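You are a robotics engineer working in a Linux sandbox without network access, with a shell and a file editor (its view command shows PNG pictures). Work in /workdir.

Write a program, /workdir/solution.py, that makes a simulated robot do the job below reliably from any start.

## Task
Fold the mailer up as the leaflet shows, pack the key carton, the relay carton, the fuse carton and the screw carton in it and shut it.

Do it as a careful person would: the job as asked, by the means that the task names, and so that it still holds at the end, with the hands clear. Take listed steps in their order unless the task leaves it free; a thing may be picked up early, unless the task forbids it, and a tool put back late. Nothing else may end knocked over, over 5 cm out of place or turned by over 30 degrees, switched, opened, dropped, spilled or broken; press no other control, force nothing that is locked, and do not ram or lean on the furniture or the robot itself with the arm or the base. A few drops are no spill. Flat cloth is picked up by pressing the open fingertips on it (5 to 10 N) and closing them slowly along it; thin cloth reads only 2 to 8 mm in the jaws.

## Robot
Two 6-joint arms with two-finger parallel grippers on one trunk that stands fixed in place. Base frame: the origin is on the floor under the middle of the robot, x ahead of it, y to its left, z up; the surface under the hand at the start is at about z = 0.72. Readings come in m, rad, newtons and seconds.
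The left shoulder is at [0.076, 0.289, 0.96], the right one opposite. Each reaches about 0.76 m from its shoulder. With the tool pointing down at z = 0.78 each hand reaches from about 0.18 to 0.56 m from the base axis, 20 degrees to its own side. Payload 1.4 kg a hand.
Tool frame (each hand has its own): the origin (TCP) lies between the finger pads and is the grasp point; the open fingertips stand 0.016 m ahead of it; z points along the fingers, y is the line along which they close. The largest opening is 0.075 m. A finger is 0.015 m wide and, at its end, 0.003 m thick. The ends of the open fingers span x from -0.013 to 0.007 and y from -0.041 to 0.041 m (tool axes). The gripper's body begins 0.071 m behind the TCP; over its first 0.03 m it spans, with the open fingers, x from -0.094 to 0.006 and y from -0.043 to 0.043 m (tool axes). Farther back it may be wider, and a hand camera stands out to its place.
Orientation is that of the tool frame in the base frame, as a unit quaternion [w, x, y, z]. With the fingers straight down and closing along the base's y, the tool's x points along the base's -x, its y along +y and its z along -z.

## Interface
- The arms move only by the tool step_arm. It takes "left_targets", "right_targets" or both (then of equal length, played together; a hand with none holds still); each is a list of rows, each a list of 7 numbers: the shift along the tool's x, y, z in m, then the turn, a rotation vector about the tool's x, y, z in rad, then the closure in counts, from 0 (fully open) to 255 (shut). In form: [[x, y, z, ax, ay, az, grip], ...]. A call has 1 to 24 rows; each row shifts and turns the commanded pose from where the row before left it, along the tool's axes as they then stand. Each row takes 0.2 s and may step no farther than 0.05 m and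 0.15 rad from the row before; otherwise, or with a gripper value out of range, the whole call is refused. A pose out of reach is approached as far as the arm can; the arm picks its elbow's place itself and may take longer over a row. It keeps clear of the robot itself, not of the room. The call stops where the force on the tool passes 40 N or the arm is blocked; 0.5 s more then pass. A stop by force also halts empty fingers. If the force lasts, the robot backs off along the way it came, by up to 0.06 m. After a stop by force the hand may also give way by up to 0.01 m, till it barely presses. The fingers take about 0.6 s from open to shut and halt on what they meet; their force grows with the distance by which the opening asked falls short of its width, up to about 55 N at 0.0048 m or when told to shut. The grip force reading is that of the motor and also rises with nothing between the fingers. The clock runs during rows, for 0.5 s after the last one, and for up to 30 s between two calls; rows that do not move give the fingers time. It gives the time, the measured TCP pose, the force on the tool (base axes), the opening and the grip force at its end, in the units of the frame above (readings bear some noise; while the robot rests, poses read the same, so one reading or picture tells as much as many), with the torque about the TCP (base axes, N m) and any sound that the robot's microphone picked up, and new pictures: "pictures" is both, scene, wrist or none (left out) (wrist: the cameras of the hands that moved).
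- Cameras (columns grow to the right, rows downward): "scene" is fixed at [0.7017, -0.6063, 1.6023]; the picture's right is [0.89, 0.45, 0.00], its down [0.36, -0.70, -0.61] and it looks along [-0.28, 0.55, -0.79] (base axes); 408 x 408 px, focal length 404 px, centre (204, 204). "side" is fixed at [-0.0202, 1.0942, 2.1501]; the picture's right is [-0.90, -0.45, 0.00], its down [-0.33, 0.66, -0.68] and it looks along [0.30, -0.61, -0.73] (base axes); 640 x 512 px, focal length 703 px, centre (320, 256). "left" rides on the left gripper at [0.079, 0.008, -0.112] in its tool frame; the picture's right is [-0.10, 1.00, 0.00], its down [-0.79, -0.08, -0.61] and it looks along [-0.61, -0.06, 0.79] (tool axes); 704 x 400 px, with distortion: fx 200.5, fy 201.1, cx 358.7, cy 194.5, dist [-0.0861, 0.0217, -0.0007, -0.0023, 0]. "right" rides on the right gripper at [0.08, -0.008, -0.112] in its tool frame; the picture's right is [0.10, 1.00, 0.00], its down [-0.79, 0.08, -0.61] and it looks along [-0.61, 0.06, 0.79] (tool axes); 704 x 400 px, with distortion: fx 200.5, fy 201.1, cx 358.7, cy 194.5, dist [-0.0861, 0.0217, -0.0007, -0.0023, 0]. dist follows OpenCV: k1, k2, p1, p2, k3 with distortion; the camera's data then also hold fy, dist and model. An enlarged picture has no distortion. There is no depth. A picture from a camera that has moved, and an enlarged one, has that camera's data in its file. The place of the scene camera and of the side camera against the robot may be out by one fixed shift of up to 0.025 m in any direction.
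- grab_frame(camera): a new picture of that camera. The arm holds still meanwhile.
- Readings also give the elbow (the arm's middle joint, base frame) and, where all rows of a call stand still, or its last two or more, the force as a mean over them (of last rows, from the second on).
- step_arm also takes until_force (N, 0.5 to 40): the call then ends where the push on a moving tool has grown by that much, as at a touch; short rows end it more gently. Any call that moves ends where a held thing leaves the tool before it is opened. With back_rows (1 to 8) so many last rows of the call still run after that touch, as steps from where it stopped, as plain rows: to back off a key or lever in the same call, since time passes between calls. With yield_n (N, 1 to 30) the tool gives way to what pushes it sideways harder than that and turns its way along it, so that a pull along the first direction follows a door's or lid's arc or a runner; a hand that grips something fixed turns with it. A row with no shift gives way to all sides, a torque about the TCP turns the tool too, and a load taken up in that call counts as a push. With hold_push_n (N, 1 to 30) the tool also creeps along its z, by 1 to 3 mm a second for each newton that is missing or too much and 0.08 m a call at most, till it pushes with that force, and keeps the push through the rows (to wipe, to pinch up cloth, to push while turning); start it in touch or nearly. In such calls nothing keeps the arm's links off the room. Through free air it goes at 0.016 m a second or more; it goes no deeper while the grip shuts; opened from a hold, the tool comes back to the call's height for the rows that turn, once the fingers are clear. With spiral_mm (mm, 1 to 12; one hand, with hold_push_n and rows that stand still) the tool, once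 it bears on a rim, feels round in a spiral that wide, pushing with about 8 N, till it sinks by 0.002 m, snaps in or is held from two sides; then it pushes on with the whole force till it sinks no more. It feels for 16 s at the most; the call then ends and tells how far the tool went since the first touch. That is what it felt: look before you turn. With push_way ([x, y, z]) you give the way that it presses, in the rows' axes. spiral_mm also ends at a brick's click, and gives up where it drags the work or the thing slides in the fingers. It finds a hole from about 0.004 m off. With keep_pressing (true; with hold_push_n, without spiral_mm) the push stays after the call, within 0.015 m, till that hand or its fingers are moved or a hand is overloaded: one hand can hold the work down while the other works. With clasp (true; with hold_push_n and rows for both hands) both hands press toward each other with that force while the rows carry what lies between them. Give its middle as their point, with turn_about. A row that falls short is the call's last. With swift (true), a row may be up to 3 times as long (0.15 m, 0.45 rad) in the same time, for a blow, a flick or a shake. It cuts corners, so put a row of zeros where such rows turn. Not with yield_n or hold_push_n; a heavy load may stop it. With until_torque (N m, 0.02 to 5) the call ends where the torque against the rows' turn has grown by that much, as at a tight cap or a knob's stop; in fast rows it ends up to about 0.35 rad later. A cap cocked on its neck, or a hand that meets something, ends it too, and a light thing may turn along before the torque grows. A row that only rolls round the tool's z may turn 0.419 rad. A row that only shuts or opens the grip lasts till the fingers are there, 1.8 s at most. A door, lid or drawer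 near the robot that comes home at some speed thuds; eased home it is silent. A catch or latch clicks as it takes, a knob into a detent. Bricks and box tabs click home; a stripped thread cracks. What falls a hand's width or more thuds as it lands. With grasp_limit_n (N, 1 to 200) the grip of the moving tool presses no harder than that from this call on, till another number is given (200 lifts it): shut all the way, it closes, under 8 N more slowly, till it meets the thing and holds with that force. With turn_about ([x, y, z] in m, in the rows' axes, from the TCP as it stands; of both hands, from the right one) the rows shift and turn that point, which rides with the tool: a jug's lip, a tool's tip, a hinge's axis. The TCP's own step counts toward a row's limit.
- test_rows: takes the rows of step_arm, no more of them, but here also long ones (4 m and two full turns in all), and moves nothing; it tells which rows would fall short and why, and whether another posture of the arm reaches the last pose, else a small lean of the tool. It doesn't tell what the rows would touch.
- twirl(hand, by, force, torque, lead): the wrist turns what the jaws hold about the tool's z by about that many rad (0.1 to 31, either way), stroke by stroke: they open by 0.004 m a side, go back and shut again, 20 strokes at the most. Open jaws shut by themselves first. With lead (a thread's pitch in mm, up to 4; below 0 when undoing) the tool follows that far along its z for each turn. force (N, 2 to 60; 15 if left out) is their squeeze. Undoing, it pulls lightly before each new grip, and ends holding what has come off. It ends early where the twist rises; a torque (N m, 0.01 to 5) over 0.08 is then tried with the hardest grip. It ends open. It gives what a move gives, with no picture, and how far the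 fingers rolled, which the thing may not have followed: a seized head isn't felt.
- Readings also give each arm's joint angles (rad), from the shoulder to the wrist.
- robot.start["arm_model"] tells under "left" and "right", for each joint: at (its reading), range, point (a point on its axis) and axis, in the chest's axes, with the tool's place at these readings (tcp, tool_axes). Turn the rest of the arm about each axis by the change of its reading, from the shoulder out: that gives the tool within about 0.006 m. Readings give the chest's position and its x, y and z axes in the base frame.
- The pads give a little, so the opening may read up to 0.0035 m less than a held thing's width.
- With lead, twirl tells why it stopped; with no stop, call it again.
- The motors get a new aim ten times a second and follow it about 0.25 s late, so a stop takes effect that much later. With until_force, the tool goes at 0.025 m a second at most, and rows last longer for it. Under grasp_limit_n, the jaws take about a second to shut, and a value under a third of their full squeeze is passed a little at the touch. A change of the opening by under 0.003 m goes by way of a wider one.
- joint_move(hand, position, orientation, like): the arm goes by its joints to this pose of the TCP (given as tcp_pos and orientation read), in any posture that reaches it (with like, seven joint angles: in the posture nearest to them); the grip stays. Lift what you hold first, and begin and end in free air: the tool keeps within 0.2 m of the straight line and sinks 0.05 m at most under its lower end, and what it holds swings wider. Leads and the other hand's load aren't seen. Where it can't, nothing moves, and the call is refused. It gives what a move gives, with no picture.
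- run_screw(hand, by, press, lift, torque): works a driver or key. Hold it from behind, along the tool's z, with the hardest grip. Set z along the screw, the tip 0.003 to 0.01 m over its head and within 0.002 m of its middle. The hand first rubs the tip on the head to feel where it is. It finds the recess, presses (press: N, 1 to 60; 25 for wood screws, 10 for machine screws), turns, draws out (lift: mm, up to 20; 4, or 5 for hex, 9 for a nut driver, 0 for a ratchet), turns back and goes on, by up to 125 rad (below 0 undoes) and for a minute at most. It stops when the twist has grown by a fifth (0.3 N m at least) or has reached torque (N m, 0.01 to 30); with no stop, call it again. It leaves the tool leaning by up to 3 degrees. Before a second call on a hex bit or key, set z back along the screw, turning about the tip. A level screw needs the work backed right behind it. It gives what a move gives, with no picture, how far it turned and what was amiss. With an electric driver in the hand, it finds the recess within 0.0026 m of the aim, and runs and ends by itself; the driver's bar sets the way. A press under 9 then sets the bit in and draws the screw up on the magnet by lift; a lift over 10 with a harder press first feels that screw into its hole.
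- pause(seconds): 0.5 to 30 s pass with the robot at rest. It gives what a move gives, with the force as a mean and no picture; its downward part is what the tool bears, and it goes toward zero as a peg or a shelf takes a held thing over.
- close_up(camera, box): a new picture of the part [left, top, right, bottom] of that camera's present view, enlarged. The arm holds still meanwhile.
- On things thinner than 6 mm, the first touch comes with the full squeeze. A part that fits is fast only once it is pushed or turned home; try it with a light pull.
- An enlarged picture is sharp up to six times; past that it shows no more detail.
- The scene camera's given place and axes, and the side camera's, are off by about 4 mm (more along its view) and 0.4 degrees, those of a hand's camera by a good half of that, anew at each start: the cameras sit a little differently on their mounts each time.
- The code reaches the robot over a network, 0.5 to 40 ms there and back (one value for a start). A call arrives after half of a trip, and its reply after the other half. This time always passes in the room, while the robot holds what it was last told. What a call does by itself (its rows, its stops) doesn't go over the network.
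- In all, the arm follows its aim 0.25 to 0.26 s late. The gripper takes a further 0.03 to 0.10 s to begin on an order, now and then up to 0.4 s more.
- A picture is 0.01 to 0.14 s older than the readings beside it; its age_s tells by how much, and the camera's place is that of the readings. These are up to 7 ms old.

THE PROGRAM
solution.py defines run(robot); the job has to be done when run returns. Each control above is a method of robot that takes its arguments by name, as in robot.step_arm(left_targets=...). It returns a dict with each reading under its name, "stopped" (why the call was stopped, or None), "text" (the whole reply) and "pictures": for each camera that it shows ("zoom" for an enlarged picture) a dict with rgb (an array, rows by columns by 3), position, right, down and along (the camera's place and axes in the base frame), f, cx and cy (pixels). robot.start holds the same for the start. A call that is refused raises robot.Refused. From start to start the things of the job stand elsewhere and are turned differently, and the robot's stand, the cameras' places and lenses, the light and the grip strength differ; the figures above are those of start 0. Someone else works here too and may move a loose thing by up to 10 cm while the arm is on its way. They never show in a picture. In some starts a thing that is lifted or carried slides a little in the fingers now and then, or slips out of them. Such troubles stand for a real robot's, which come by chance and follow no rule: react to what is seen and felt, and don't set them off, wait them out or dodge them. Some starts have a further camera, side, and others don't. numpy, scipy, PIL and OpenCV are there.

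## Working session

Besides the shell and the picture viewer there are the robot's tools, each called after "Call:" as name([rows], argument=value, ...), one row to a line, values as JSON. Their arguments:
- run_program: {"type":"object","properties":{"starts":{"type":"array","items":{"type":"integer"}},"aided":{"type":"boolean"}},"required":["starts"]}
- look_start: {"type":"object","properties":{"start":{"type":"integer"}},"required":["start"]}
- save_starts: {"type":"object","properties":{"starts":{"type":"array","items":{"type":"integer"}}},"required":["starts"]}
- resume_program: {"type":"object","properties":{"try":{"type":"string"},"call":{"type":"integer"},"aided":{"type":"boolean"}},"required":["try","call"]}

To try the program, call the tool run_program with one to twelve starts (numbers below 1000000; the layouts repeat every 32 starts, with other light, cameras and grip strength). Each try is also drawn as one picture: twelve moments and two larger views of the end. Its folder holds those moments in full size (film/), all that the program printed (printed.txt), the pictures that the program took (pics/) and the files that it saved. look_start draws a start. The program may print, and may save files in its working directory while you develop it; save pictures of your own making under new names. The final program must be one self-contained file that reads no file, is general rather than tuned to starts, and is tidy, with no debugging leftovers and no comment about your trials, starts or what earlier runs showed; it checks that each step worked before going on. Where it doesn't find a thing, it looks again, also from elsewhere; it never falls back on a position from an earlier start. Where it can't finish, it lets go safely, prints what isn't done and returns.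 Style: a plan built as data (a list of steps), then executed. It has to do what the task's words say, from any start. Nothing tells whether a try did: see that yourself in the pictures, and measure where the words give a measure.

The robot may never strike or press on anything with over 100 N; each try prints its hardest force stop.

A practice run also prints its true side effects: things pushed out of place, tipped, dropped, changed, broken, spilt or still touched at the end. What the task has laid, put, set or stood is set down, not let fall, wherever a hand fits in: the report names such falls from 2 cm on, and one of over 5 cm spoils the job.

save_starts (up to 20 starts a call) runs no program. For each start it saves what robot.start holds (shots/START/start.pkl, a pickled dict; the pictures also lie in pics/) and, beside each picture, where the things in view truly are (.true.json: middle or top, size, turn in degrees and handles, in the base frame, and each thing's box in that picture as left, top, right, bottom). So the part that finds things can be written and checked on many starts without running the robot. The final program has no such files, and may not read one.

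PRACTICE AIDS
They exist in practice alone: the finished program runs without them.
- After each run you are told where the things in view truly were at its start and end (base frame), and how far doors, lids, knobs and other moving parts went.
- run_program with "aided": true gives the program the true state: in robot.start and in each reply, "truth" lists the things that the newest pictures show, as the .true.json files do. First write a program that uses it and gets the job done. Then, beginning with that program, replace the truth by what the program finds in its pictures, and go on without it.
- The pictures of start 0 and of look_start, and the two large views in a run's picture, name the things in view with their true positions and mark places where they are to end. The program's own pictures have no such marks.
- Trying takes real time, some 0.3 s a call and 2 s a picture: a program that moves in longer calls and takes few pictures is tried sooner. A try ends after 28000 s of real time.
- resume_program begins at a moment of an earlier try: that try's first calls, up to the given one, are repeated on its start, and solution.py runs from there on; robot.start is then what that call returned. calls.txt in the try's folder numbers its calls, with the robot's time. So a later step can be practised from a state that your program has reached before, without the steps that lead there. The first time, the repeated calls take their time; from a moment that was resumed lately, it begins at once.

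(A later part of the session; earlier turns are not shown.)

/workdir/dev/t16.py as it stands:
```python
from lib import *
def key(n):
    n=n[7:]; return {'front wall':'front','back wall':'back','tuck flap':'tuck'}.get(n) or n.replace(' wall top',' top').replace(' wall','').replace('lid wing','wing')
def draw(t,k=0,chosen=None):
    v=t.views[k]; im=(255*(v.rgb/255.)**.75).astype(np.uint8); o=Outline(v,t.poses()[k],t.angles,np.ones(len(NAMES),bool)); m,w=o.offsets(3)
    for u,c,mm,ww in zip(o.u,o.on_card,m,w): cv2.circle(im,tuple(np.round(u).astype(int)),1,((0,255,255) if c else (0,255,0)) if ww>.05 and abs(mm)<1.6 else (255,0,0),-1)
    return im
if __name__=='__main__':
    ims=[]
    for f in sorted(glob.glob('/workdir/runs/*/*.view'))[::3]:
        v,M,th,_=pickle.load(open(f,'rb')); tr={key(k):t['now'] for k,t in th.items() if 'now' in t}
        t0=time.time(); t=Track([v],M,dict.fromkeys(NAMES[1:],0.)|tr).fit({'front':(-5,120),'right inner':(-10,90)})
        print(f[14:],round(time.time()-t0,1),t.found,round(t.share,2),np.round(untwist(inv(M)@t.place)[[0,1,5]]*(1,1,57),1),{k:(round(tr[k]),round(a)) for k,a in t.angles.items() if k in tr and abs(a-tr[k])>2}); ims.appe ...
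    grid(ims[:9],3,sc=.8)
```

```bash
cd /workdir; wc -l src/*.py; cat solution.py; ls runs | tail -5; cat dev/over.py
```

```text
   92 src/p1_geom.py
  127 src/p2_arm.py
   76 src/p3_mailer.py
  173 src/p4_see.py
  156 src/p5a_track.py
   90 src/p5b_bench.py
  117 src/p6_rig.py
  127 src/p7_job.py
  181 src/p8a_prepare.py
  155 src/p8b_cartons.py
  326 src/p8c_fold.py
  118 src/p8d_shut.py
   58 src/p9_plan.py
 1796 total
import sys; sys.path.insert(0,'/workdir/dev')
from over import *
def run(robot): devrun(robot,fix=False,tries=3)
092_start74
092_start79
092_start82
092_start93
092_start97
"""Dev overlay: logs, records views, saves states, resumes."""
import sys,os; sys.path.insert(0,'/workdir/dev')
import lib
from lib import *
from t16 import key
import traceback
def where():
    f=sys._getframe(); o=[]
    while f:
        if '/src/p8' in f.f_code.co_filename: o.append(f'{f.f_code.co_name}:{f.f_lineno}')
        f=f.f_back
    return o[0] if o else '-'
def SH(n): return {'front':'F','back':'B','lid':'lid','tuck':'tuck'}.get(n) or ''.join(w[0] for w in n.split())
def tframe(t): return flat_frame(*np.array(t['centre'][:2])*1e3,t['yaw'],z=t['foot_top_z'][0]*1e3)
class Dev(Job):
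    def __init__(s,robot,fix=True):
        s.robot=robot; s.full=open('full.txt','w'); s.out=open('log.txt','w'); s.tr=open('trace.txt','w'); s.step=0; s.r=robot.start
        if robot.start['t']>0:
            me=np.r_[robot.start['t']/50,robot.start['left_joint angles'],robot.start['right_joint angles']]
            c=[(round(np.abs(np.array(k)-me).max(),3),-int(f.split('/')[3][:3]),f) for f in glob.glob('/workdir/runs/*/s*.key') for k in [json.load(open(f))]]
            d,_,f=min(c); s.__dict__.update(pickle.load(open(f[:-3]+'st','rb'))); s.p('resumed',f[14:],d)
        else:
            s.calls=0; s.th={}; s.new={}; Job.__init__(s,robot); s.note(robot.start)
        s.fix=fix; s.line=''
        for a in s.arms.values(): a.adrift=getattr(a,'adrift',False)
    def p(s,*a): print(*a,file=s.out,flush=True); print('>>',*a,file=s.tr,flush=True)
    def note(s,r):
        s.full.write(f'#{s.calls} '+r['text']+'\n\n'); s.full.flush(); s.r=r
        if r.get('truth') and r.get('pictures'): s.new.update({t['name']:t for t in r['truth']}); s.th.update(s.new)
    def call(s,c,**k):
        if c=='step_arm': s.new={}
        try: r=Job.call(s,c,**k)
        except s.robot.Refused as e: s.p('  REFUSED',where(),str(e)[:200]); raise
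        s.calls+=1; s.note(r)
        if 'left the tool' in (r.get('stopped') or ''): s.p(f'  #{s.calls} {where()} left the tool')
        if 'left_tcp_pos' in r: s.key=[r['t']/50,*r['left_joint angles'],*r['right_joint angles']]
        return r
    def move(s,place,paths,**k):
        try: Job.move(s,place,paths,**k)
        finally:
            M=np.eye(4) if s.place is None else s.place; o=f"#{s.calls} {s.r.get('t',0):.0f}s {where()} "
            for h in paths:
                a=s.arms[h]; t=apply(inv(M)@a.pose(),a.tip); o+=f"{h[0].upper()}{ints(t)} e{ints(t-apply(inv(M)@a.aim,a.tip))} F{ints(M[:3,:3].T@a.force)} "
                if a.room(a.goal)<.06: o+=f'!!room{a.goal} '
                if abs(a.gap-a.opening)>1.5: o+=f"gap{a.gap:.1f} "
            extra=[l for l in s.r['text'].split('\n') if not l.startswith(('left_','right_','t:','chest','stopped','stops so')) and 'joints allow' not in l]
            if s.r.get('stopped'): o+='STOP '+s.r['stopped'][:150]
            if extra: o+=' | '+' '.join(extra)[:200]
            if any(f in SPY[0] for f in stack()) and not s.r.get('stopped'):
                r0=s.r; s.call('grab_frame',camera='scene'); o+=' {'+' '.join(f'{SH(n)}{t:.1f}' for n,t in s.truths().items() if n.split()[-1] in SPY[1] and abs(t)>2)+s.off()+'}'; s.r=r0
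            print(o,file=s.tr,flush=True)
            if 'STOP' in o or '!!' in o or (extra and 'click' not in o): s.p('  '+o)
    def look(s,*c):
        V=Job.look(s,*c)
        for v in V: v.call=s.calls; v.th=dict(s.new)
        s.last=V; return V
    def dump(s,name,obj):
        def lean(v):
            w=object.__new__(View); w.__dict__.update(v.__dict__); w.image=None; w.arm=None; return w
        obj=dict(obj); obj['views']=[lean(v) for v in obj['views']]; pickle.dump(obj,open(f'{name}{s.calls:03d}.pk','wb'))
    def truths(s): return {key(k):t['now'] for k,t in s.new.items() if 'now' in t and k.startswith('mailer')}
    def off(s):
        if 'mailer' not in s.new: return ''
        d=inv(tframe(s.new['mailer']))@s.place; return f" d{ints(d[:2,3])},{yaw_of(d):.1f}"+(f" tilt{s.new['mailer']['tilt']}" if s.new['mailer']['tilt'] else '')
    def see(s,loose=(),side=None):
        P,A,err=s.place,dict(s.angles),None; c0=s.calls
        try: Job.see(s,loose,side)
        except Trouble as e: err=e
        tr=s.truths(); d=inv(P)@s.place; s.dump('see',dict(views=s.last,place=P,angles=A,loose=loose,truth=tr,after=s.place,mailer=s.new.get('mailer')))
        o=f"  see#{s.calls} {TR[0].share:.2f}/{TR[0].found:.0f}{'+'*(s.calls-c0>2)} mv{ints(d[:2,3])},{yaw_of(d):.1f}{s.off()} "
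        for n in creases_in(loose):
            o+=f"{SH(n)}{s.angles[n]:.0f}"+(f"({tr[n]:.0f})" if n in tr and abs(tr[n]-s.angles[n])>2 else '')+' '
            if n in tr and abs(tr[n]-s.angles[n])>6:
                o+='OVR ' if s.fix else 'BAD '
                if s.fix: s.angles[n]=tr[n]
        o+=' '.join(f"[{SH(n)}{t:.0f}]" for n,t in tr.items() if n not in creases_in(loose) and abs(t-s.angles[n])>6)
        s.p(o)
        if err: raise err
    def save(s):
        json.dump(s.key,open(f's{s.calls}.key','w'))
        pickle.dump({k:v for k,v in s.__dict__.items() if k not in('full','out','tr','robot','r','last')},open(f's{s.calls}.st','wb'))
    def zoom(s,name,cam='scene',p=(0,0,30),half=70):
        c=s.cam; u=c.project(apply(inv(c.pose)@s.place,p)); r=s.call('close_up',camera=cam,box=[int(u[0]-half),int(u[1]-half),int(u[0]+half),int(u[1]+half)])
        cv2.imwrite(name+'.png',r['pictures']['zoom']['rgb'][:,:,::-1])
TR=[None]; SPY=[(),()]
_fit=Track.fit
def fit(t,loose): TR[0]=t; return _fit(t,loose)
Track.fit=fit
def cerr(job,name,T):
    t=job.new.get(name+' carton') or job.th.get(name+' carton')
    if T is None or t is None: return 'None' if T is None else ints(T[:2,3])
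    return f"{ints(T[:2,3])} d{ints(T[:2,3]-np.array(t['centre'][:2])*1e3)},{wrap(yaw_of(T)-t['yaw']-90*(name in ('fuse','screw')),180):.0f}"+(f" tilt{t['tilt']}" if t['tilt'] else '')
_see_carton,_locate=lib.see_carton,lib.locate
def see_carton(job,side,name,T,*a):
    R=_see_carton(job,side,name,T,*a); job.dump('car',dict(views=job.last,name=name,T=T,a=a,R=R)); job.p(f'  {where()}#{job.calls} {name[0]} {cerr(job,name,R)}'); return R
def locate(job,name,views=()):
    if views and name=='key': job.dump('sur',dict(views=views,th=job.th,place=job.place))
    T=_locate(job,name,views); job.p(f'  locate {name[0]} {cerr(job,name,T)}')
    t=job.th.get(name+' carton')
    if job.fix and t and np.linalg.norm(T[:2,3]-np.array(t['centre'][:2])*1e3)>35: job.p('  OVR'); return tframe(t)@flat_frame(0,0,90*(name in ('fuse','screw')),0)
    return T
lib.see_carton,lib.locate=see_carton,locate
def devrun(robot,last=99,fix=True,tries=3,skip=()):
    job=Dev(robot,fix); lib.TRIES=tries
    if not hasattr(job,'cam'): job.cam=View(robot.start['pictures']['scene']); job.cam.rgb=job.cam.image=None
    def wrapped(k,st):
        def act(job,*a):
            job.step=k; c=job.calls; t0=time.process_time()
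            if k in skip: return
            if c: job.save()
            print(f'== {k} {st.title}',file=job.tr)
            try: st.action(job,*a)
            except (Trouble,robot.Refused) as e:
                job.p(f'{k} {st.action.__name__}{a} #{c}-{job.calls} FAIL {str(e)[:150]}')
                if job.place is not None: job.zoom(f'z{job.calls:03d}',half=90); job.p('   ',' '.join(f'{SH(n)}{t:.0f}' for n,t in job.truths().items() if abs(t)>2),job.off())
                raise
            if job.calls>c: job.p(f"{k} {st.action.__name__} #{c} {job.key[0]*50:.0f}s"+(job.off() if k==0 else '')+(f' cpu{time.process_time()-t0:.0f}' if time.process_time()-t0>8 else ''))
            if st.action is plan_route: job.p(f'  edge{job.bench.edge:.0f} goal{ints(job.route[-1][:2,3])}')
        return st._replace(action=act)
    try: left=execute(job,[wrapped(k,st) for k,st in enumerate(PLAN[:last+1])],job.step)
    except Exception: job.p(traceback.format_exc()[-900:]); return job
    if not left and last<len(PLAN)-1: job.step=last+1; job.save()
    job.p('END',len(left),job.calls); return job
def stack():
    f=sys._getframe(); o=[]
    while f: o.append(f.f_code.co_name); f=f.f_back
    return o
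```

```bash
cd /workdir; cat src/p8c_fold.py
```

```text
# ---------------------------------------------------------------- steps: folding the box
# Card springs back to about half of its bend, so each panel is bent well beyond square.

WALLS = span('front', 55, 115) + span('back', 55, 115)
FLOOR_HOLD = (65, -27), stance(0, 17, 86)


def with_ears(wall):
    return span(wall, 0, 125) + span(f'left {wall} ear', -70, 30) + span(f'right {wall} ear', -70, 30)


def pinch_up(job, spot, outward, R, tip_x, pivot, roll, press, grip, dip=1.6):
    """Lift a flat panel's edge: one fingertip stands at `spot`, the other catches the edge, and the hand rolls."""
    def rolled(angle):
        return turn((-sin(outward), cos(outward), 0), angle) @ R
    way = np.array([cos(outward), sin(outward), 0])
    p, push, finger = np.array([*spot, 2]) - 1.5 * way, (0, 0, -press) - 6 * way, -np.sign(R[:, 1] @ way)
    job.go(RIGHT, to(p + (0, 0, 33), rolled(dip), opening=OPEN, tip=(tip_x, 39 * finger, 16)), wait=2)
    place = job.see_closely(RIGHT)
    job.go(RIGHT, [to(p + (0, 0, 7), speed=10), to(p + (0, 0, .5), push=(0, 0, -1), speed=3), to(push=(0, 0, -5)),
                   to(p, push=(0, 0, -12)), to(push=push)], place=place, wait=2)
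    job.go(RIGHT, to(push=push, opening=0), place=place, grasp_limit_n=grip)
    job.go(RIGHT, [to(p, rolled(dip - 4.1), push, tip=(tip_x, pivot * finger, 16))], place=place, spin=.008)
    job.go(RIGHT, to(p, rolled(roll), push), place=place, spin=.12, wait=0)
    caught = job.arm(RIGHT).gap > 50
    job.go(RIGHT, to(p + (0, 0, 1), push=(0, 0, -10), opening=OPEN), place=place, wait=3, grasp_limit_n=200)
    job.go(RIGHT, [to(p + (0, 0, 18) + 3 * way, speed=12), to(p + (0, 0, 58), R)], place=place)
    if not caught:
        raise Trouble('the edge slipped from the fingers')


def bend_home(job, pressing):
    """Press a wall down till the fingertip is low enough."""
    for _ in range(6):
        job.go(RIGHT, pressing, speed=4, wait=4)
        if job.tip(RIGHT)[2] < 24:
            break
        pressing = pressing[-1:]
    job.relax(RIGHT)


def fold_front(job):
    def arc(angle, force=3.5, inward=0, way=None):
        way = angle if way is None else way
        y, z = (2 - 63 * cos(angle), 63 * sin(angle) - 12) if angle <= 90 else (
            -54 * cos(angle) - 2 * sin(angle), 1.4 + 54 * sin(angle) - 2 * cos(angle))
        return to((60, y - 61.5, z), push=(0, force * sin(way) + inward * cos(angle), force * cos(way) - inward * sin(angle)))
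    if job.angles['front'] > 72:
        return
    if job.angles['front'] < 9:
        job.release()
        job.go(RIGHT, to((40, -50, 100), stance(0, 0, 180), tip=TIP, opening=OPEN))
        overhangs = job.place[0, 3] - 122 < job.bench.edge
        pinch_up(job, (40, -50), -90, stance(0, 0, 180), tip_x=1, pivot=35, roll=-35, press=20, grip=11, dip=6 if overhangs else 1.6)
    job.hold(RIGHT, [to((60, -134, 60), stance(0, 12, 180), tip=(1, 37.5, 16), opening=OPEN), to((60, -134, 40))], (65, 25), leaning(32, 165, 90))
    job.go(RIGHT, to((60, -130, 4), speed=8))
    job.go(RIGHT, [arc(15, 0, 5), arc(25, 3, 4), arc(35, 3, 3), arc(45, 3.5, 2), arc(55), arc(65)], speed=5)
    job.steer(RIGHT, [arc(80, 4), arc(92, 4.2), arc(105, 4.5), arc(116, 5), arc(126, 5), arc(134, 5.5, 0, 136)], speed=8)
    bend_home(job, [arc(146, 14, 0, 160), arc(155, 27, 0, 170)])
    job.go(RIGHT, [arc(angle, 0) for angle in (158, 140, 120, 100, 85)] + [to((60, -85, 49)), to((60, -90, 110))], speed=12)
    job.rest()
    job.see(with_ears('front'))
    job.expect('front', 72, 108)


def start_back(job):
    """Lift the edge of a wing, get a finger under it, and raise the lid and the back wall with it."""
    def hand(lean, heading, swing):
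        return turn((1, 0, 0), swing) @ turn((0, 0, 1), heading) @ stance(lean)

    def under(angle, force):
        p, axes = on('back', (97, 190, -2), {'back': angle})
        return to(p, hand(55 + angle / 10, min(0, angle / 5 - 20), .55 * angle), axes[:, 2] * force)
    if job.angles['back'] < 20:
        job.release()
        job.go(RIGHT, to((120, 120, 110), leaning(25, 90, 90), opening=OPEN))
        pinch_up(job, (76, 197), 0, leaning(30, 90, 90), tip_x=6, pivot=36.5, roll=-26, press=18, grip=10)
        job.hold(RIGHT, to((165, 190, 50), hand(55, -20, 0), tip=(1, -39, 16), opening=OPEN), (55, -15), stance(22, 5, 80))
        job.go(RIGHT, [to((165, 190, 30)), to((160, 190, 3), speed=6)], wait=2)
        job.go(RIGHT, to((97, 190, 3), push=(-1, 0, 0), speed=3))
        job.go(RIGHT, [under(angle, 1.5) for angle in (10, 20, 30, 45, 60, 72)], speed=12)
        job.go(RIGHT, [under(angle, 0) for angle in (60, 45, 35, 25)] + [to(on('back', (190, 190, -8), {'back': 25})[0])], speed=25)
        job.go(RIGHT, [to((230, 120, 110), stance(45, 10, 90), tip=TIP), REST])
        job.rest()
        job.see(with_ears('back'))
    job.expect('back', 20, 115)


BACK_SWING = (  # wall angle, x, radius, depth, stance
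    (15, 90, 145, 3, 55, 21, 76), (35, 75, 145, 3, 55, 18, 78), (60, 75, 145, 3, 58, 4, 87), (80, 75, 140, 3, 50, -3, 95),
    (95, 75, 130, 4, 38, -3, 102), (110, 72, 105, 5, 30, 0, 105), (122, 70, 80, 5, 30, 0, 105), (133, 65, 56, 5, 30, 0, 105),
    (148, 65, 55, 4, 26, 0, 105), (162, 65, 55, 3, 22, 0, 105))


def fold_back(job):
    def behind(angle, force=0, way=None, out=0):
        (x, radius, depth, *lean), way = lookup(BACK_SWING, angle), angle if way is None else way
        return to(on('back', (x + out, 61.5 + radius, -depth), {'back': angle})[0], stance(*lean),
                  (0, -force * sin(way), force * cos(way)), opening=0, tip=TIP)
    job.hold(RIGHT, [to((225, 170, 80), stance(50, 15, 80)), behind(15, out=85)], (180, -15), stance(28))
    job.go(RIGHT, [behind(angle, np.interp(angle, (30, 90), (0, 2))) for angle in (15, 35, 50, 65, 80, 95)], speed=15)
    job.steer(RIGHT, [behind(110, 2.2, 112), behind(122, 3, 128), behind(128, 3.7, 136), behind(134, 5, 145)], speed=10)
    bend_home(job, [behind(146, 14, 162), behind(155, 27, 170)])
    job.go(RIGHT, [behind(angle) for angle in (158, 145, 133, 122, 110, 95, 80)] + [to((210, 95, 125), stance(45, 5))], speed=15)
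    job.go(RIGHT, REST)
    job.rest()
    job.see(with_ears('back'))
    job.expect('back', 70, 105)


EAR_SWING = {  # ear angle, depth, stance
    'back': ((-60, 24, 40, 0, 75), (-45, 19, 40, 0, 75), (-15, 9, 40, 0, 75), (15, 5, 40, 3, 75), (45, 5, 40, 10, 72),
             (75, 5, 40, 20, 60), (105, 4, 40, 30, 50), (135, 3, 38, 37, 42), (170, 3, 30, 42, 28)),
    'front': ((-60, 8, 5, 15, 185), (-45, 6, 5, 15, 185), (-15, 6, 15, 15, 190), (15, 5, 30, 10, 190), (45, 5, 40, 10, 190),
              (75, 5, 45, 10, 190), (105, 5, 45, 8, 190), (135, 6, 40, 0, 185), (170, 4, 30, -10, 180))}


def fold_ear(job, side, wall):
    def behind(angle, force=0, clear=0, **more):
        depth, *lean = lookup(EAR_SWING[wall], angle)
        p, axes = on(f'right {wall} ear', (145, 81.5 * rear, -depth - clear), {wall: 86 - 6 * (angle > 130) * (force > 0), f'right {wall} ear': angle})
        return to(p, stance(*lean), axes[:, 2] * force, opening=0, tip=TIP, **more)
    rear, name = 1 if wall == 'back' else -1, f'{hand_of(side)} {wall} ear'
    start = behind(-48, 0, 4, speed=6 if rear > 0 else 15)
    if rear > 0:
        ready = [to((215, 110, 70), stance(35, 10, 75), opening=0, tip=TIP), to((170, 135, 30)), to(start['p'] + (8, 12, 0), speed=12)]
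    else:
        ready = [to((170, -30, 130), stance(20, 10, 140), opening=0, tip=TIP), to(start['p'] + (0, -4, 75), start['R'])]
    job.hold(side, ready + [start], (180, -15), stance(28))
    job.go(side, [behind(angle, 1.3) for angle in (*range(-35, 146, 20), 160, 174)], speed=8, wait=2)
    job.go(side, [behind(angle) for angle in (150, 125, 105, 85, 65)] + [to((160, 25 * rear, 50), speed=15), REST | dict(speed=25)], speed=12, wait=2)
    job.angles[name] = 90
    job.see(WALLS + span(name, -60, 130))
    job.expect(name, 72, 115)


def take_front(job, side, x, z, force):
    """Grip the front wall from above."""
    job.release()
    y = -62 - z * cos(job.angles['front'])
    job.go(side, [to((x + 55, -55, 125), stance(0, 0, 145), opening=50, tip=TIP), to((x, y - 3, 95), stance(0, 0, 180)),
                  to((x, y, z), speed=20)], wait=2)
    job.go(side, to(opening=20), wait=2)
    if job.grip(side, force) < .8:
        raise Trouble('the front wall was missed')


def leave_front(job, side):
    job.go(side, to())
    job.open(side, 34)
    job.go(side, [to((*job.aim(side)[:2], 100), stance(0, 0, 180), speed=25), to((150, -50, 125), stance(10, 0, 135)), REST])


def square_front(job):
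    """Grip the front wall and stand it upright."""
    if 86 < job.angles['front'] < 95:
        return
    take_front(job, LEFT, 40, 25, 15)
    job.go(LEFT, to((40, -63, 25), stance(0, -4, 180), (0, 0, -1)), wait=4)
    leave_front(job, LEFT)
    job.rest()
    job.see(WALLS)
    job.expect('front', 82, 97)


def square_back(job):
    """Grip a wing, stand the back wall upright by it and straighten the wing."""
    def wing(wall, angle, out=0, **more):
        p = on('right wing', (108, 192, 1.4), {'back': wall, 'right wing': angle})[0]
        R = panel_frames({'back': max(wall, 85), 'right wing': angle})['right wing'][:3, :3] @ turn((1, 0, 0), -90) @ stance(25, 0, 0)
        return to(p - R[:, 2] * out, R, tip=TIP, **more)
    wall = job.angles['back']
    job.hold(RIGHT, to((210, 20, 170), stance(20, 0, 45), opening=OPEN, tip=TIP), *FLOOR_HOLD)
    job.go(RIGHT, [wing(wall, 5, 65), wing(wall, 5, speed=20)], wait=2)
    job.go(RIGHT, wing(wall, 5, opening=20), wait=2)
    job.grip(RIGHT, 15)
    job.go(RIGHT, wing(88, -20), spin=.06, speed=8, wait=4)
    job.go(RIGHT, wing(88, -2), spin=.06, wait=2)
    job.open(RIGHT, 50)
    job.go(RIGHT, [wing(88, -2, 80, speed=25), to((220, 0, 150), stance(25, 10, 60)), REST], wait=2)
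    job.see(WALLS)
    job.expect('back', 82, 97)


def on_inner(outer, top, inner, radius, lean, force=0, drag=0, opening=0, depth=0, forward=25, face=0):
    """A waypoint for the shut fingers, or the one nearer to the box's middle, on the outside of the inner side wall."""
    p, axes = on('right inner', (173.2 + radius, -12, -depth), {'right outer': outer, 'right top': top, 'right inner': inner})
    return to(p, stance(lean, forward), axes[:, 2] * force + axes[:, 0] * drag, opening, (1, opening / 2 + face, 16))


def flap_angles(job, side):
    return [job.angles[name] for name in flap_creases(hand_of(side))]


def under_flap(angle, radius, force=0, out=0, **more):
    """The shut fingers under a straight side flap that stands at this angle."""
    point = on_inner(angle, 6, 4, radius, np.interp(angle, (20, 90), (52, 25)), force, -.3 * force,
                     depth=max(3, (60 - radius) * sin(45 - angle)), forward=np.interp(angle, (20, 60), (15, 25)))
    return point | dict(p=np.maximum(point['p'] + (out, 0, 0), (0, -99, 4)), **more)


def start_side(job, side):
    """While the other hand tips the box by its front wall, get under a side flap and bend it up."""
    def tipping(lift, force):
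        return to((68, -62, 34 + lift), stance(lift / 4, 0, 180), (0, 0, -force))
    if flap_angles(job, side)[0] < 18:
        take_front(job, -side, 68, 34, 200)
        job.go(side, [to((265, -12, 70), stance(45, 15), opening=0, tip=TIP), under_flap(0, 45, out=38, speed=15)], tipping(14, -1.5), speed=20, wait=2)
        job.go(side, under_flap(0, 45), speed=8)
        job.go(side, other=[tipping(0, 2), tipping(0, 12)], speed=4)
        job.go(side, [under_flap(angle, 45, 1) for angle in range(12, 81, 11)], speed=15)
        job.go(side, [under_flap(angle, 45) for angle in (65, 50, 35, 25)] + [to((265, -12, 50)), to((255, -20, 125), stance(40, 10))], speed=20)
        leave_front(job, -side)
        job.rest()
        job.see(WALLS + flap_shapes(hand_of(side), most=20))
    job.expect(flap_creases(hand_of(side))[0], 18, 100)


def raise_side(job, side):
    """Stand the outer wall up, and push the inner wall over till it lies level."""
    outer = flap_angles(job, side)[0]
    job.hold(side, [to((260, -12, 125), stance(45, 15), opening=0, tip=TIP), under_flap(outer - 5, 22, out=75)], *FLOOR_HOLD)
    job.go(side, [under_flap(outer - 5, 22, speed=15)] + [under_flap(angle, 22, 1.5) for angle in np.linspace(outer + 5, 91, 5)], speed=12)
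    job.steer(side, [on_inner(91, top, 15, 22, lean, force, opening=opening, face=2) for top, lean, opening, force in (
        (30, 25, 30, 3.5), (45, 24, 60, 4), (60, 22, 70, 4.5), (75, 20, 70, 4.5), (88, 18, 70, 4.5))], speed=5)
    job.steer(side, [rolling(15, 32, 3.5), rolling(18, 42, 3)], speed=6)


def stand_side(job, side):
    """Stand a side wall up again that has sprung back, and get the other finger over its inner wall."""
    def behind(angle, force=0, out=0):
        p, axes = on('right outer', (158, -12, -out), {'right outer': angle})
        return to(p, stance(min(115 - angle, 68), 15), axes[:, 2] * force, OPEN, (1, -OPEN / 2, 16))
    outer = flap_angles(job, side)[0]
    job.hold(side, [to((230, -12, 70), stance(50, 15), opening=OPEN, tip=(1, -OPEN / 2, 16)), behind(outer, out=25)], *FLOOR_HOLD)
    job.go(side, [behind(angle, 2.5) for angle in np.linspace(outer, 91, 5)], speed=8)
    job.go(side, to((106, -12, 56), stance(30, 25), (-2.5, 0, 0), 60, (1, -30, 16)), wait=2)
    job.steer(side, [rolling(5, 48, 2), rolling(15, 50)], speed=6)


def rolling(angle, radius, force=2.5):
    """One finger presses the inner wall down while the other keeps the outer wall up."""
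    lean = np.interp(angle, (14, 40), (15, 0))
    opening = np.clip((106.5 - on_inner(90, 90, angle, radius, lean)['p'][0]) / cos(lean), 8, OPEN)
    return on_inner(90, 90, angle, radius, lean, force, .5, opening)


def roll_side(job, side):
    job.steer(side, [rolling(25, 50), rolling(38, 50), rolling(50, 50)], speed=7)
    job.relax(side)
    job.go(side, [rolling(62, 50, 2), rolling(74, 50, 1)], speed=8)
    job.go(side, to((93, -12, 12), stance(0, 25), (0, 0, -1), tip=TIP), wait=2)


def lock_side(job, side):
    """Squeeze both walls together till the tabs are over their slots; then, gripping lightly, push down till they click."""
    for force in (36, 200, 200, 200):
        job.grip(side, force)
        job.go(side, to((99, -12, 13)), wait=2)
        if job.arm(side).gap < 11:
            break
    if not 6.5 < job.arm(side).gap < 11:
        raise Trouble('the inner wall does not go home')
    for lean in (0, -3, -6):
        job.open(side, 12)
        job.go(side, to((99, -12, 22), stance(0, 25)), speed=5)
        job.open(side, 8)
        for force in (13, 19, 24):
            job.go(side, to(R=stance(lean, 25), push=(0, 0, -force)), wait=2)
            if job.clicks or job.tip(side)[2] < 10:
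                break
        job.go(side, to((99, -12, job.tip(side)[2])))
        if job.clicks:
            break
    job.open(side, 35)
    job.go(side, [to((100, -25, 100), speed=20), to((130, -20, 120))])


def fold_side(job, side):
    outer, top, inner = flap_angles(job, side)
    if outer < 82:
        job.clicks = 0
        (raise_side if top + inner < 66 else stand_side)(job, side)
        roll_side(job, side)
        lock_side(job, side)
    elif not job.clicks:
        job.hold(side, [to((130, -20, 120), stance(0, 25), opening=40, tip=TIP), to((99, -25, 90)), to((99, -12, 20), speed=12)], *FLOOR_HOLD)
        lock_side(job, side)
    job.rest()
    if not job.clicks:
        raise Trouble('the tabs did not click')
    job.angles.update(dict.fromkeys(flap_creases(hand_of(side)), 90))
    job.see(WALLS + span(f'{hand_of(side)} outer', 30, 100))
    job.expect(f'{hand_of(side)} outer', 82, 98)


def press_ridge(job, side):
    """Press on a side wall, so that its tabs go right home and its top lies level."""
    def ridge(x, z, force=0, **more):
        return to((x, -2, z), stance(0, 12, 35), (0, 0, -force), opening=0, tip=(3, 0, 16), **more)
    job.go(side, [to((110, -10, 110), stance(0, 15, 45), opening=0, tip=TIP), ridge(98, 90)])
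    for x in (98, 95.5):
        job.go(side, [ridge(x, 74, speed=8), ridge(x, 67, 2, speed=3), ridge(x, 66, 18)], wait=3)
        job.go(side, [ridge(x, 67), ridge(x, 74)])
    job.go(side, ridge(98, 110))
    job.rest()
    job.see(WALLS)


def carry(job, spot):
    """Draw the mailer by its front wall to this spot, square to the robot."""
    goal = flat_frame(max(spot[0], job.bench.edge + 80), spot[1], -90)
    for _ in range(3):
        if distance(job.place, goal) < 35 and job.place[0, 3] > goal[0, 3] - 15:
            return
        side = LEFT if job.place[1, 3] > -130 else RIGHT
        take_front(job, side, 68, 34, 200)
        job.go(side, to((68, -62, 36)))
        job.place = goal
        job.go(side, [to((68, -62, 36), stance(0, 0, 180)), to((68, -62, 33))], speed=12, spin=.05, wait=2, carrying=True)
        leave_front(job, side)
        job.rest()
        job.see(WALLS)
    raise Trouble('the mailer is not at the working place')
```

```bash
cd /workdir; cat src/p7_job.py src/p9_plan.py
```

```text
# ---------------------------------------------------------------- the job
# Side 1 is the right, side -1 the left. Waypoints are written for the right hand and mirrored for the left.

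RIGHT, LEFT = 1, -1
ROOM = flat_frame(0, 0, -90)
REST = to((200, -30, 120), stance(30, 5, 100), opening=0, tip=TIP)


def hand_of(side):
    return HANDS[side > 0]


def mirror(point, side):
    across, fingers = np.diag([side, 1., 1]), np.diag([1., side, 1])
    return point | {key: change(point[key]) for key, change in (
        ('p', across.dot), ('push', across.dot), ('tip', fingers.dot), ('R', lambda R: across @ R @ fingers)) if point[key] is not None}


def on(panel, point, angles):
    """A point of the flat blank, and its panel's axes, with the creases at these angles."""
    T = panel_frames(angles)[panel]
    return apply(T, point), T[:3, :3]


class Job(Rig):
    """The robot with what it knows of the mailer, the cartons and the bench."""

    def __init__(self, robot):
        super().__init__(robot)
        self.place, self.angles = None, dict.fromkeys(NAMES[1:], 0.)
        self.cartons, self.bench, self.route, self.held = {}, None, None, None

    def arm(self, side):
        return self.arms[hand_of(side)]

    def near(self):
        """The place nearest to the mailer's round which both hands move freely."""
        return flat_frame(np.clip(self.place[0, 3], 360, 420), np.clip(self.place[1, 3], -120, 0), -90)

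    def tip(self, side):
        """Where this hand's working point is."""
        return apply(inv(self.place) @ self.arm(side).pose(), self.arm(side).tip) * (side, 1, 1)

    def aim(self, side):
        return apply(inv(self.place) @ self.arm(side).aim, self.arm(side).tip) * (side, 1, 1)

    def go(self, side, own=None, other=None, place=None, **options):
        paths = {hand_of(s): [mirror(point, s) for point in as_list(path)] for s, path in ((side, own), (-side, other)) if path}
        self.move(self.place if place is None else place, paths, **options)

    def steer(self, side, path, **options):
        """Go point by point, leaning against what holds the hand back."""
        for point in path:
            self.go(side, point, wait=0, **options)
            self.arm(side).steer()

    def relax(self, side):
        self.arm(side).bias = np.zeros(6)

    def grip(self, side, force):
        push = self.place[:3, :3].T @ self.arm(side).push * (side, 1, 1)
        self.go(side, to(opening=0, push=push), grasp_limit_n=force)
        return self.arm(side).gap

    def open(self, side, opening):
        self.go(side, to(opening=opening), wait=2, grasp_limit_n=200)

    def hold(self, side, ready, spot, R):
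        """This hand goes along `ready` while the other one presses the mailer down at `spot`."""
        if self.held == (side, spot):
            return self.go(side, ready, wait=2)
        self.release()
        self.go(side, ready, [to((*spot, 110), R, opening=0, tip=TIP), to((*spot, 15), speed=20), to((*spot, 2), push=(0, 0, -2), speed=4),
                              to(push=(0, 0, -2)), to(push=(0, 0, -20))], wait=2)
        self.held = side, spot

    def release(self):
        if self.held:
            side, self.held = self.held[0], None
            self.go(side, other=[to(), to((*self.aim(-side)[:2], 110), speed=25), REST])

    def rest(self):
        self.release()
        self.go(RIGHT, REST, REST, self.near(), wait=2)
        self.anchor()

    def recover(self, creases):
        """Get the hands clear, and see how things stand."""
        self.held = None
        self.draw_back()
        if self.place is not None:
            self.go(RIGHT, *(to((*self.aim(side)[:2], max(self.aim(side)[2], 130))) for side in (RIGHT, LEFT)), speed=20)
            self.rest()
        if creases is not None:
            self.see(creases)

    def see(self, loose=(), side=None):
        """Look with the free hands, and update the mailer's place and the angles of the loose creases."""
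        sides = [side] if side else [self.held[0]] if self.held else [LEFT, RIGHT]
        for again in range(3):
            views = self.look(*map(hand_of, sides))
            track = Track(views, self.place, self.angles).fit(loose)
            if track.share < .6:
                guesses = [Track(views, self.place, self.angles).search()]
                guesses += [] if any(self.angles.values()) else [Track(views, find_blank(views)[0], self.angles)]
                track = max(track, *(guess.fit(loose) for guess in guesses), key=lambda t: t.share)
            if track.share > .5 and track.found > 40:
                self.place = track.place
                return self.angles.update({name: track.angles[name] for name in creases_in(loose)})
            self.move(np.eye(4), {hand_of(s): to(apply(self.arm(s).aim, self.arm(s).tip) + (0, -25 * s, 25)) for s in sides}, wait=2)
        raise Trouble('the mailer is not seen')

    def see_closely(self, side):
        """The place of the flat panels as this hand sees them from where it hovers."""
        view = self.look(hand_of(side))[0]
        flat = [name for name in NAMES if all(abs(a) < 5 for crease, a in self.angles.items() if carried_by(name, crease))]
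        T, _, found = fit_flat(view, self.place, flat)
        shift = untwist(inv(self.place) @ view.pose @ T)
        if found < 50 or np.abs(shift[:3]).max() > 15 or np.abs(shift[3:]).max() > .06:
            raise Trouble('the mailer is not where it was')
        return view.pose @ T

    def expect(self, name, low, high):
        if not low <= self.angles[name] <= high:
            raise Trouble(f'the {name} panel stands at {self.angles[name]:.0f} degrees')


# ---------------------------------------------------------------- the plan

Step = namedtuple('Step', 'title action arguments creases back', defaults=((), None, 0))
TRIES = 4
LID = span('back', 60, 115) + span('lid', -20, 95) + span('left wing', 0, 140) + span('right wing', 0, 140) + span('tuck', 0, 120)
PLAN = [
    Step('find the mailer and the cartons', survey),
    Step('choose the working place', plan_route),
    *[Step(f'clear the way of the {name} carton', clear, (name,)) for name in CARTONS],
    Step('slide the blank to the working place', slide, (), [], back=len(CARTONS) + 1),
    Step('fold the front wall up', fold_front, (), with_ears('front'), back=1),
    Step('lift the back wall', start_back, (), with_ears('back')),
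    Step('fold the back wall up', fold_back, (), with_ears('back'), back=1),
    Step('bring the mailer within reach of both hands', carry, (STATION,), WALLS),
    *[Step(f'fold the {hand_of(side)} {wall} ear in', fold_ear, (side, wall), WALLS + span(f'{hand_of(side)} {wall} ear', -60, 130))
      for side in (RIGHT, LEFT) for wall in ('back', 'front')],
    *[Step(f'bend the {hand_of(side)} side flap up', start_side, (side,), WALLS + flap_shapes(hand_of(side))) for side in (RIGHT, LEFT)],
    Step('square the front wall', square_front, (), WALLS),
    Step('square the back wall', square_back, (), WALLS),
    *[Step(f'fold the {hand_of(side)} side wall up and lock it', fold_side, (side,), flap_shapes(hand_of(side))) for side in (RIGHT, LEFT)],
    *[Step(f'press the {hand_of(side)} side wall home', press_ridge, (side,), WALLS) for side in (RIGHT, LEFT)],
    Step('bring the box in front of the robot', carry, (PACKING,), WALLS),
    *[Step(f'pack the {name} carton', pack, (name,), []) for name in CARTONS],
    Step('fold the right wing', fold_wing, (RIGHT,), LID),
    Step('fold the left wing and the tuck flap', fold_tuck, (), LID),
    Step('swing the lid down', swing_lid, (), span('lid', -20, 95), back=1),
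    Step('press the lid shut', press_lid, (), span('lid', -20, 95), back=2)]


def attempt(job, title, action, *arguments):
    try:
        action(job, *arguments)
        return True
    except (Trouble, job.robot.Refused) as trouble:
        print(f'Could not {title}: {trouble}')
        return False


def execute(job, plan, done=0):
    """Do the steps in turn. After a failure the hands let go, and the work resumes `back` steps earlier."""
    failures = Counter()
    while done < len(plan):
        step = plan[done]
        if attempt(job, step.title, step.action, *step.arguments):
            done += 1
            continue
        failures[done] += 1
        if not any(attempt(job, 'get a clear view', Job.recover, step.creases) for _ in range(3)) or failures[done] == TRIES:
            break
        done -= step.back
    return plan[done:]


def run(robot):
    left = execute(Job(robot), PLAN)
    print('Not done: ' + '; '.join(step.title for step in left) if left else 'The mailer is folded, packed and shut.')
```

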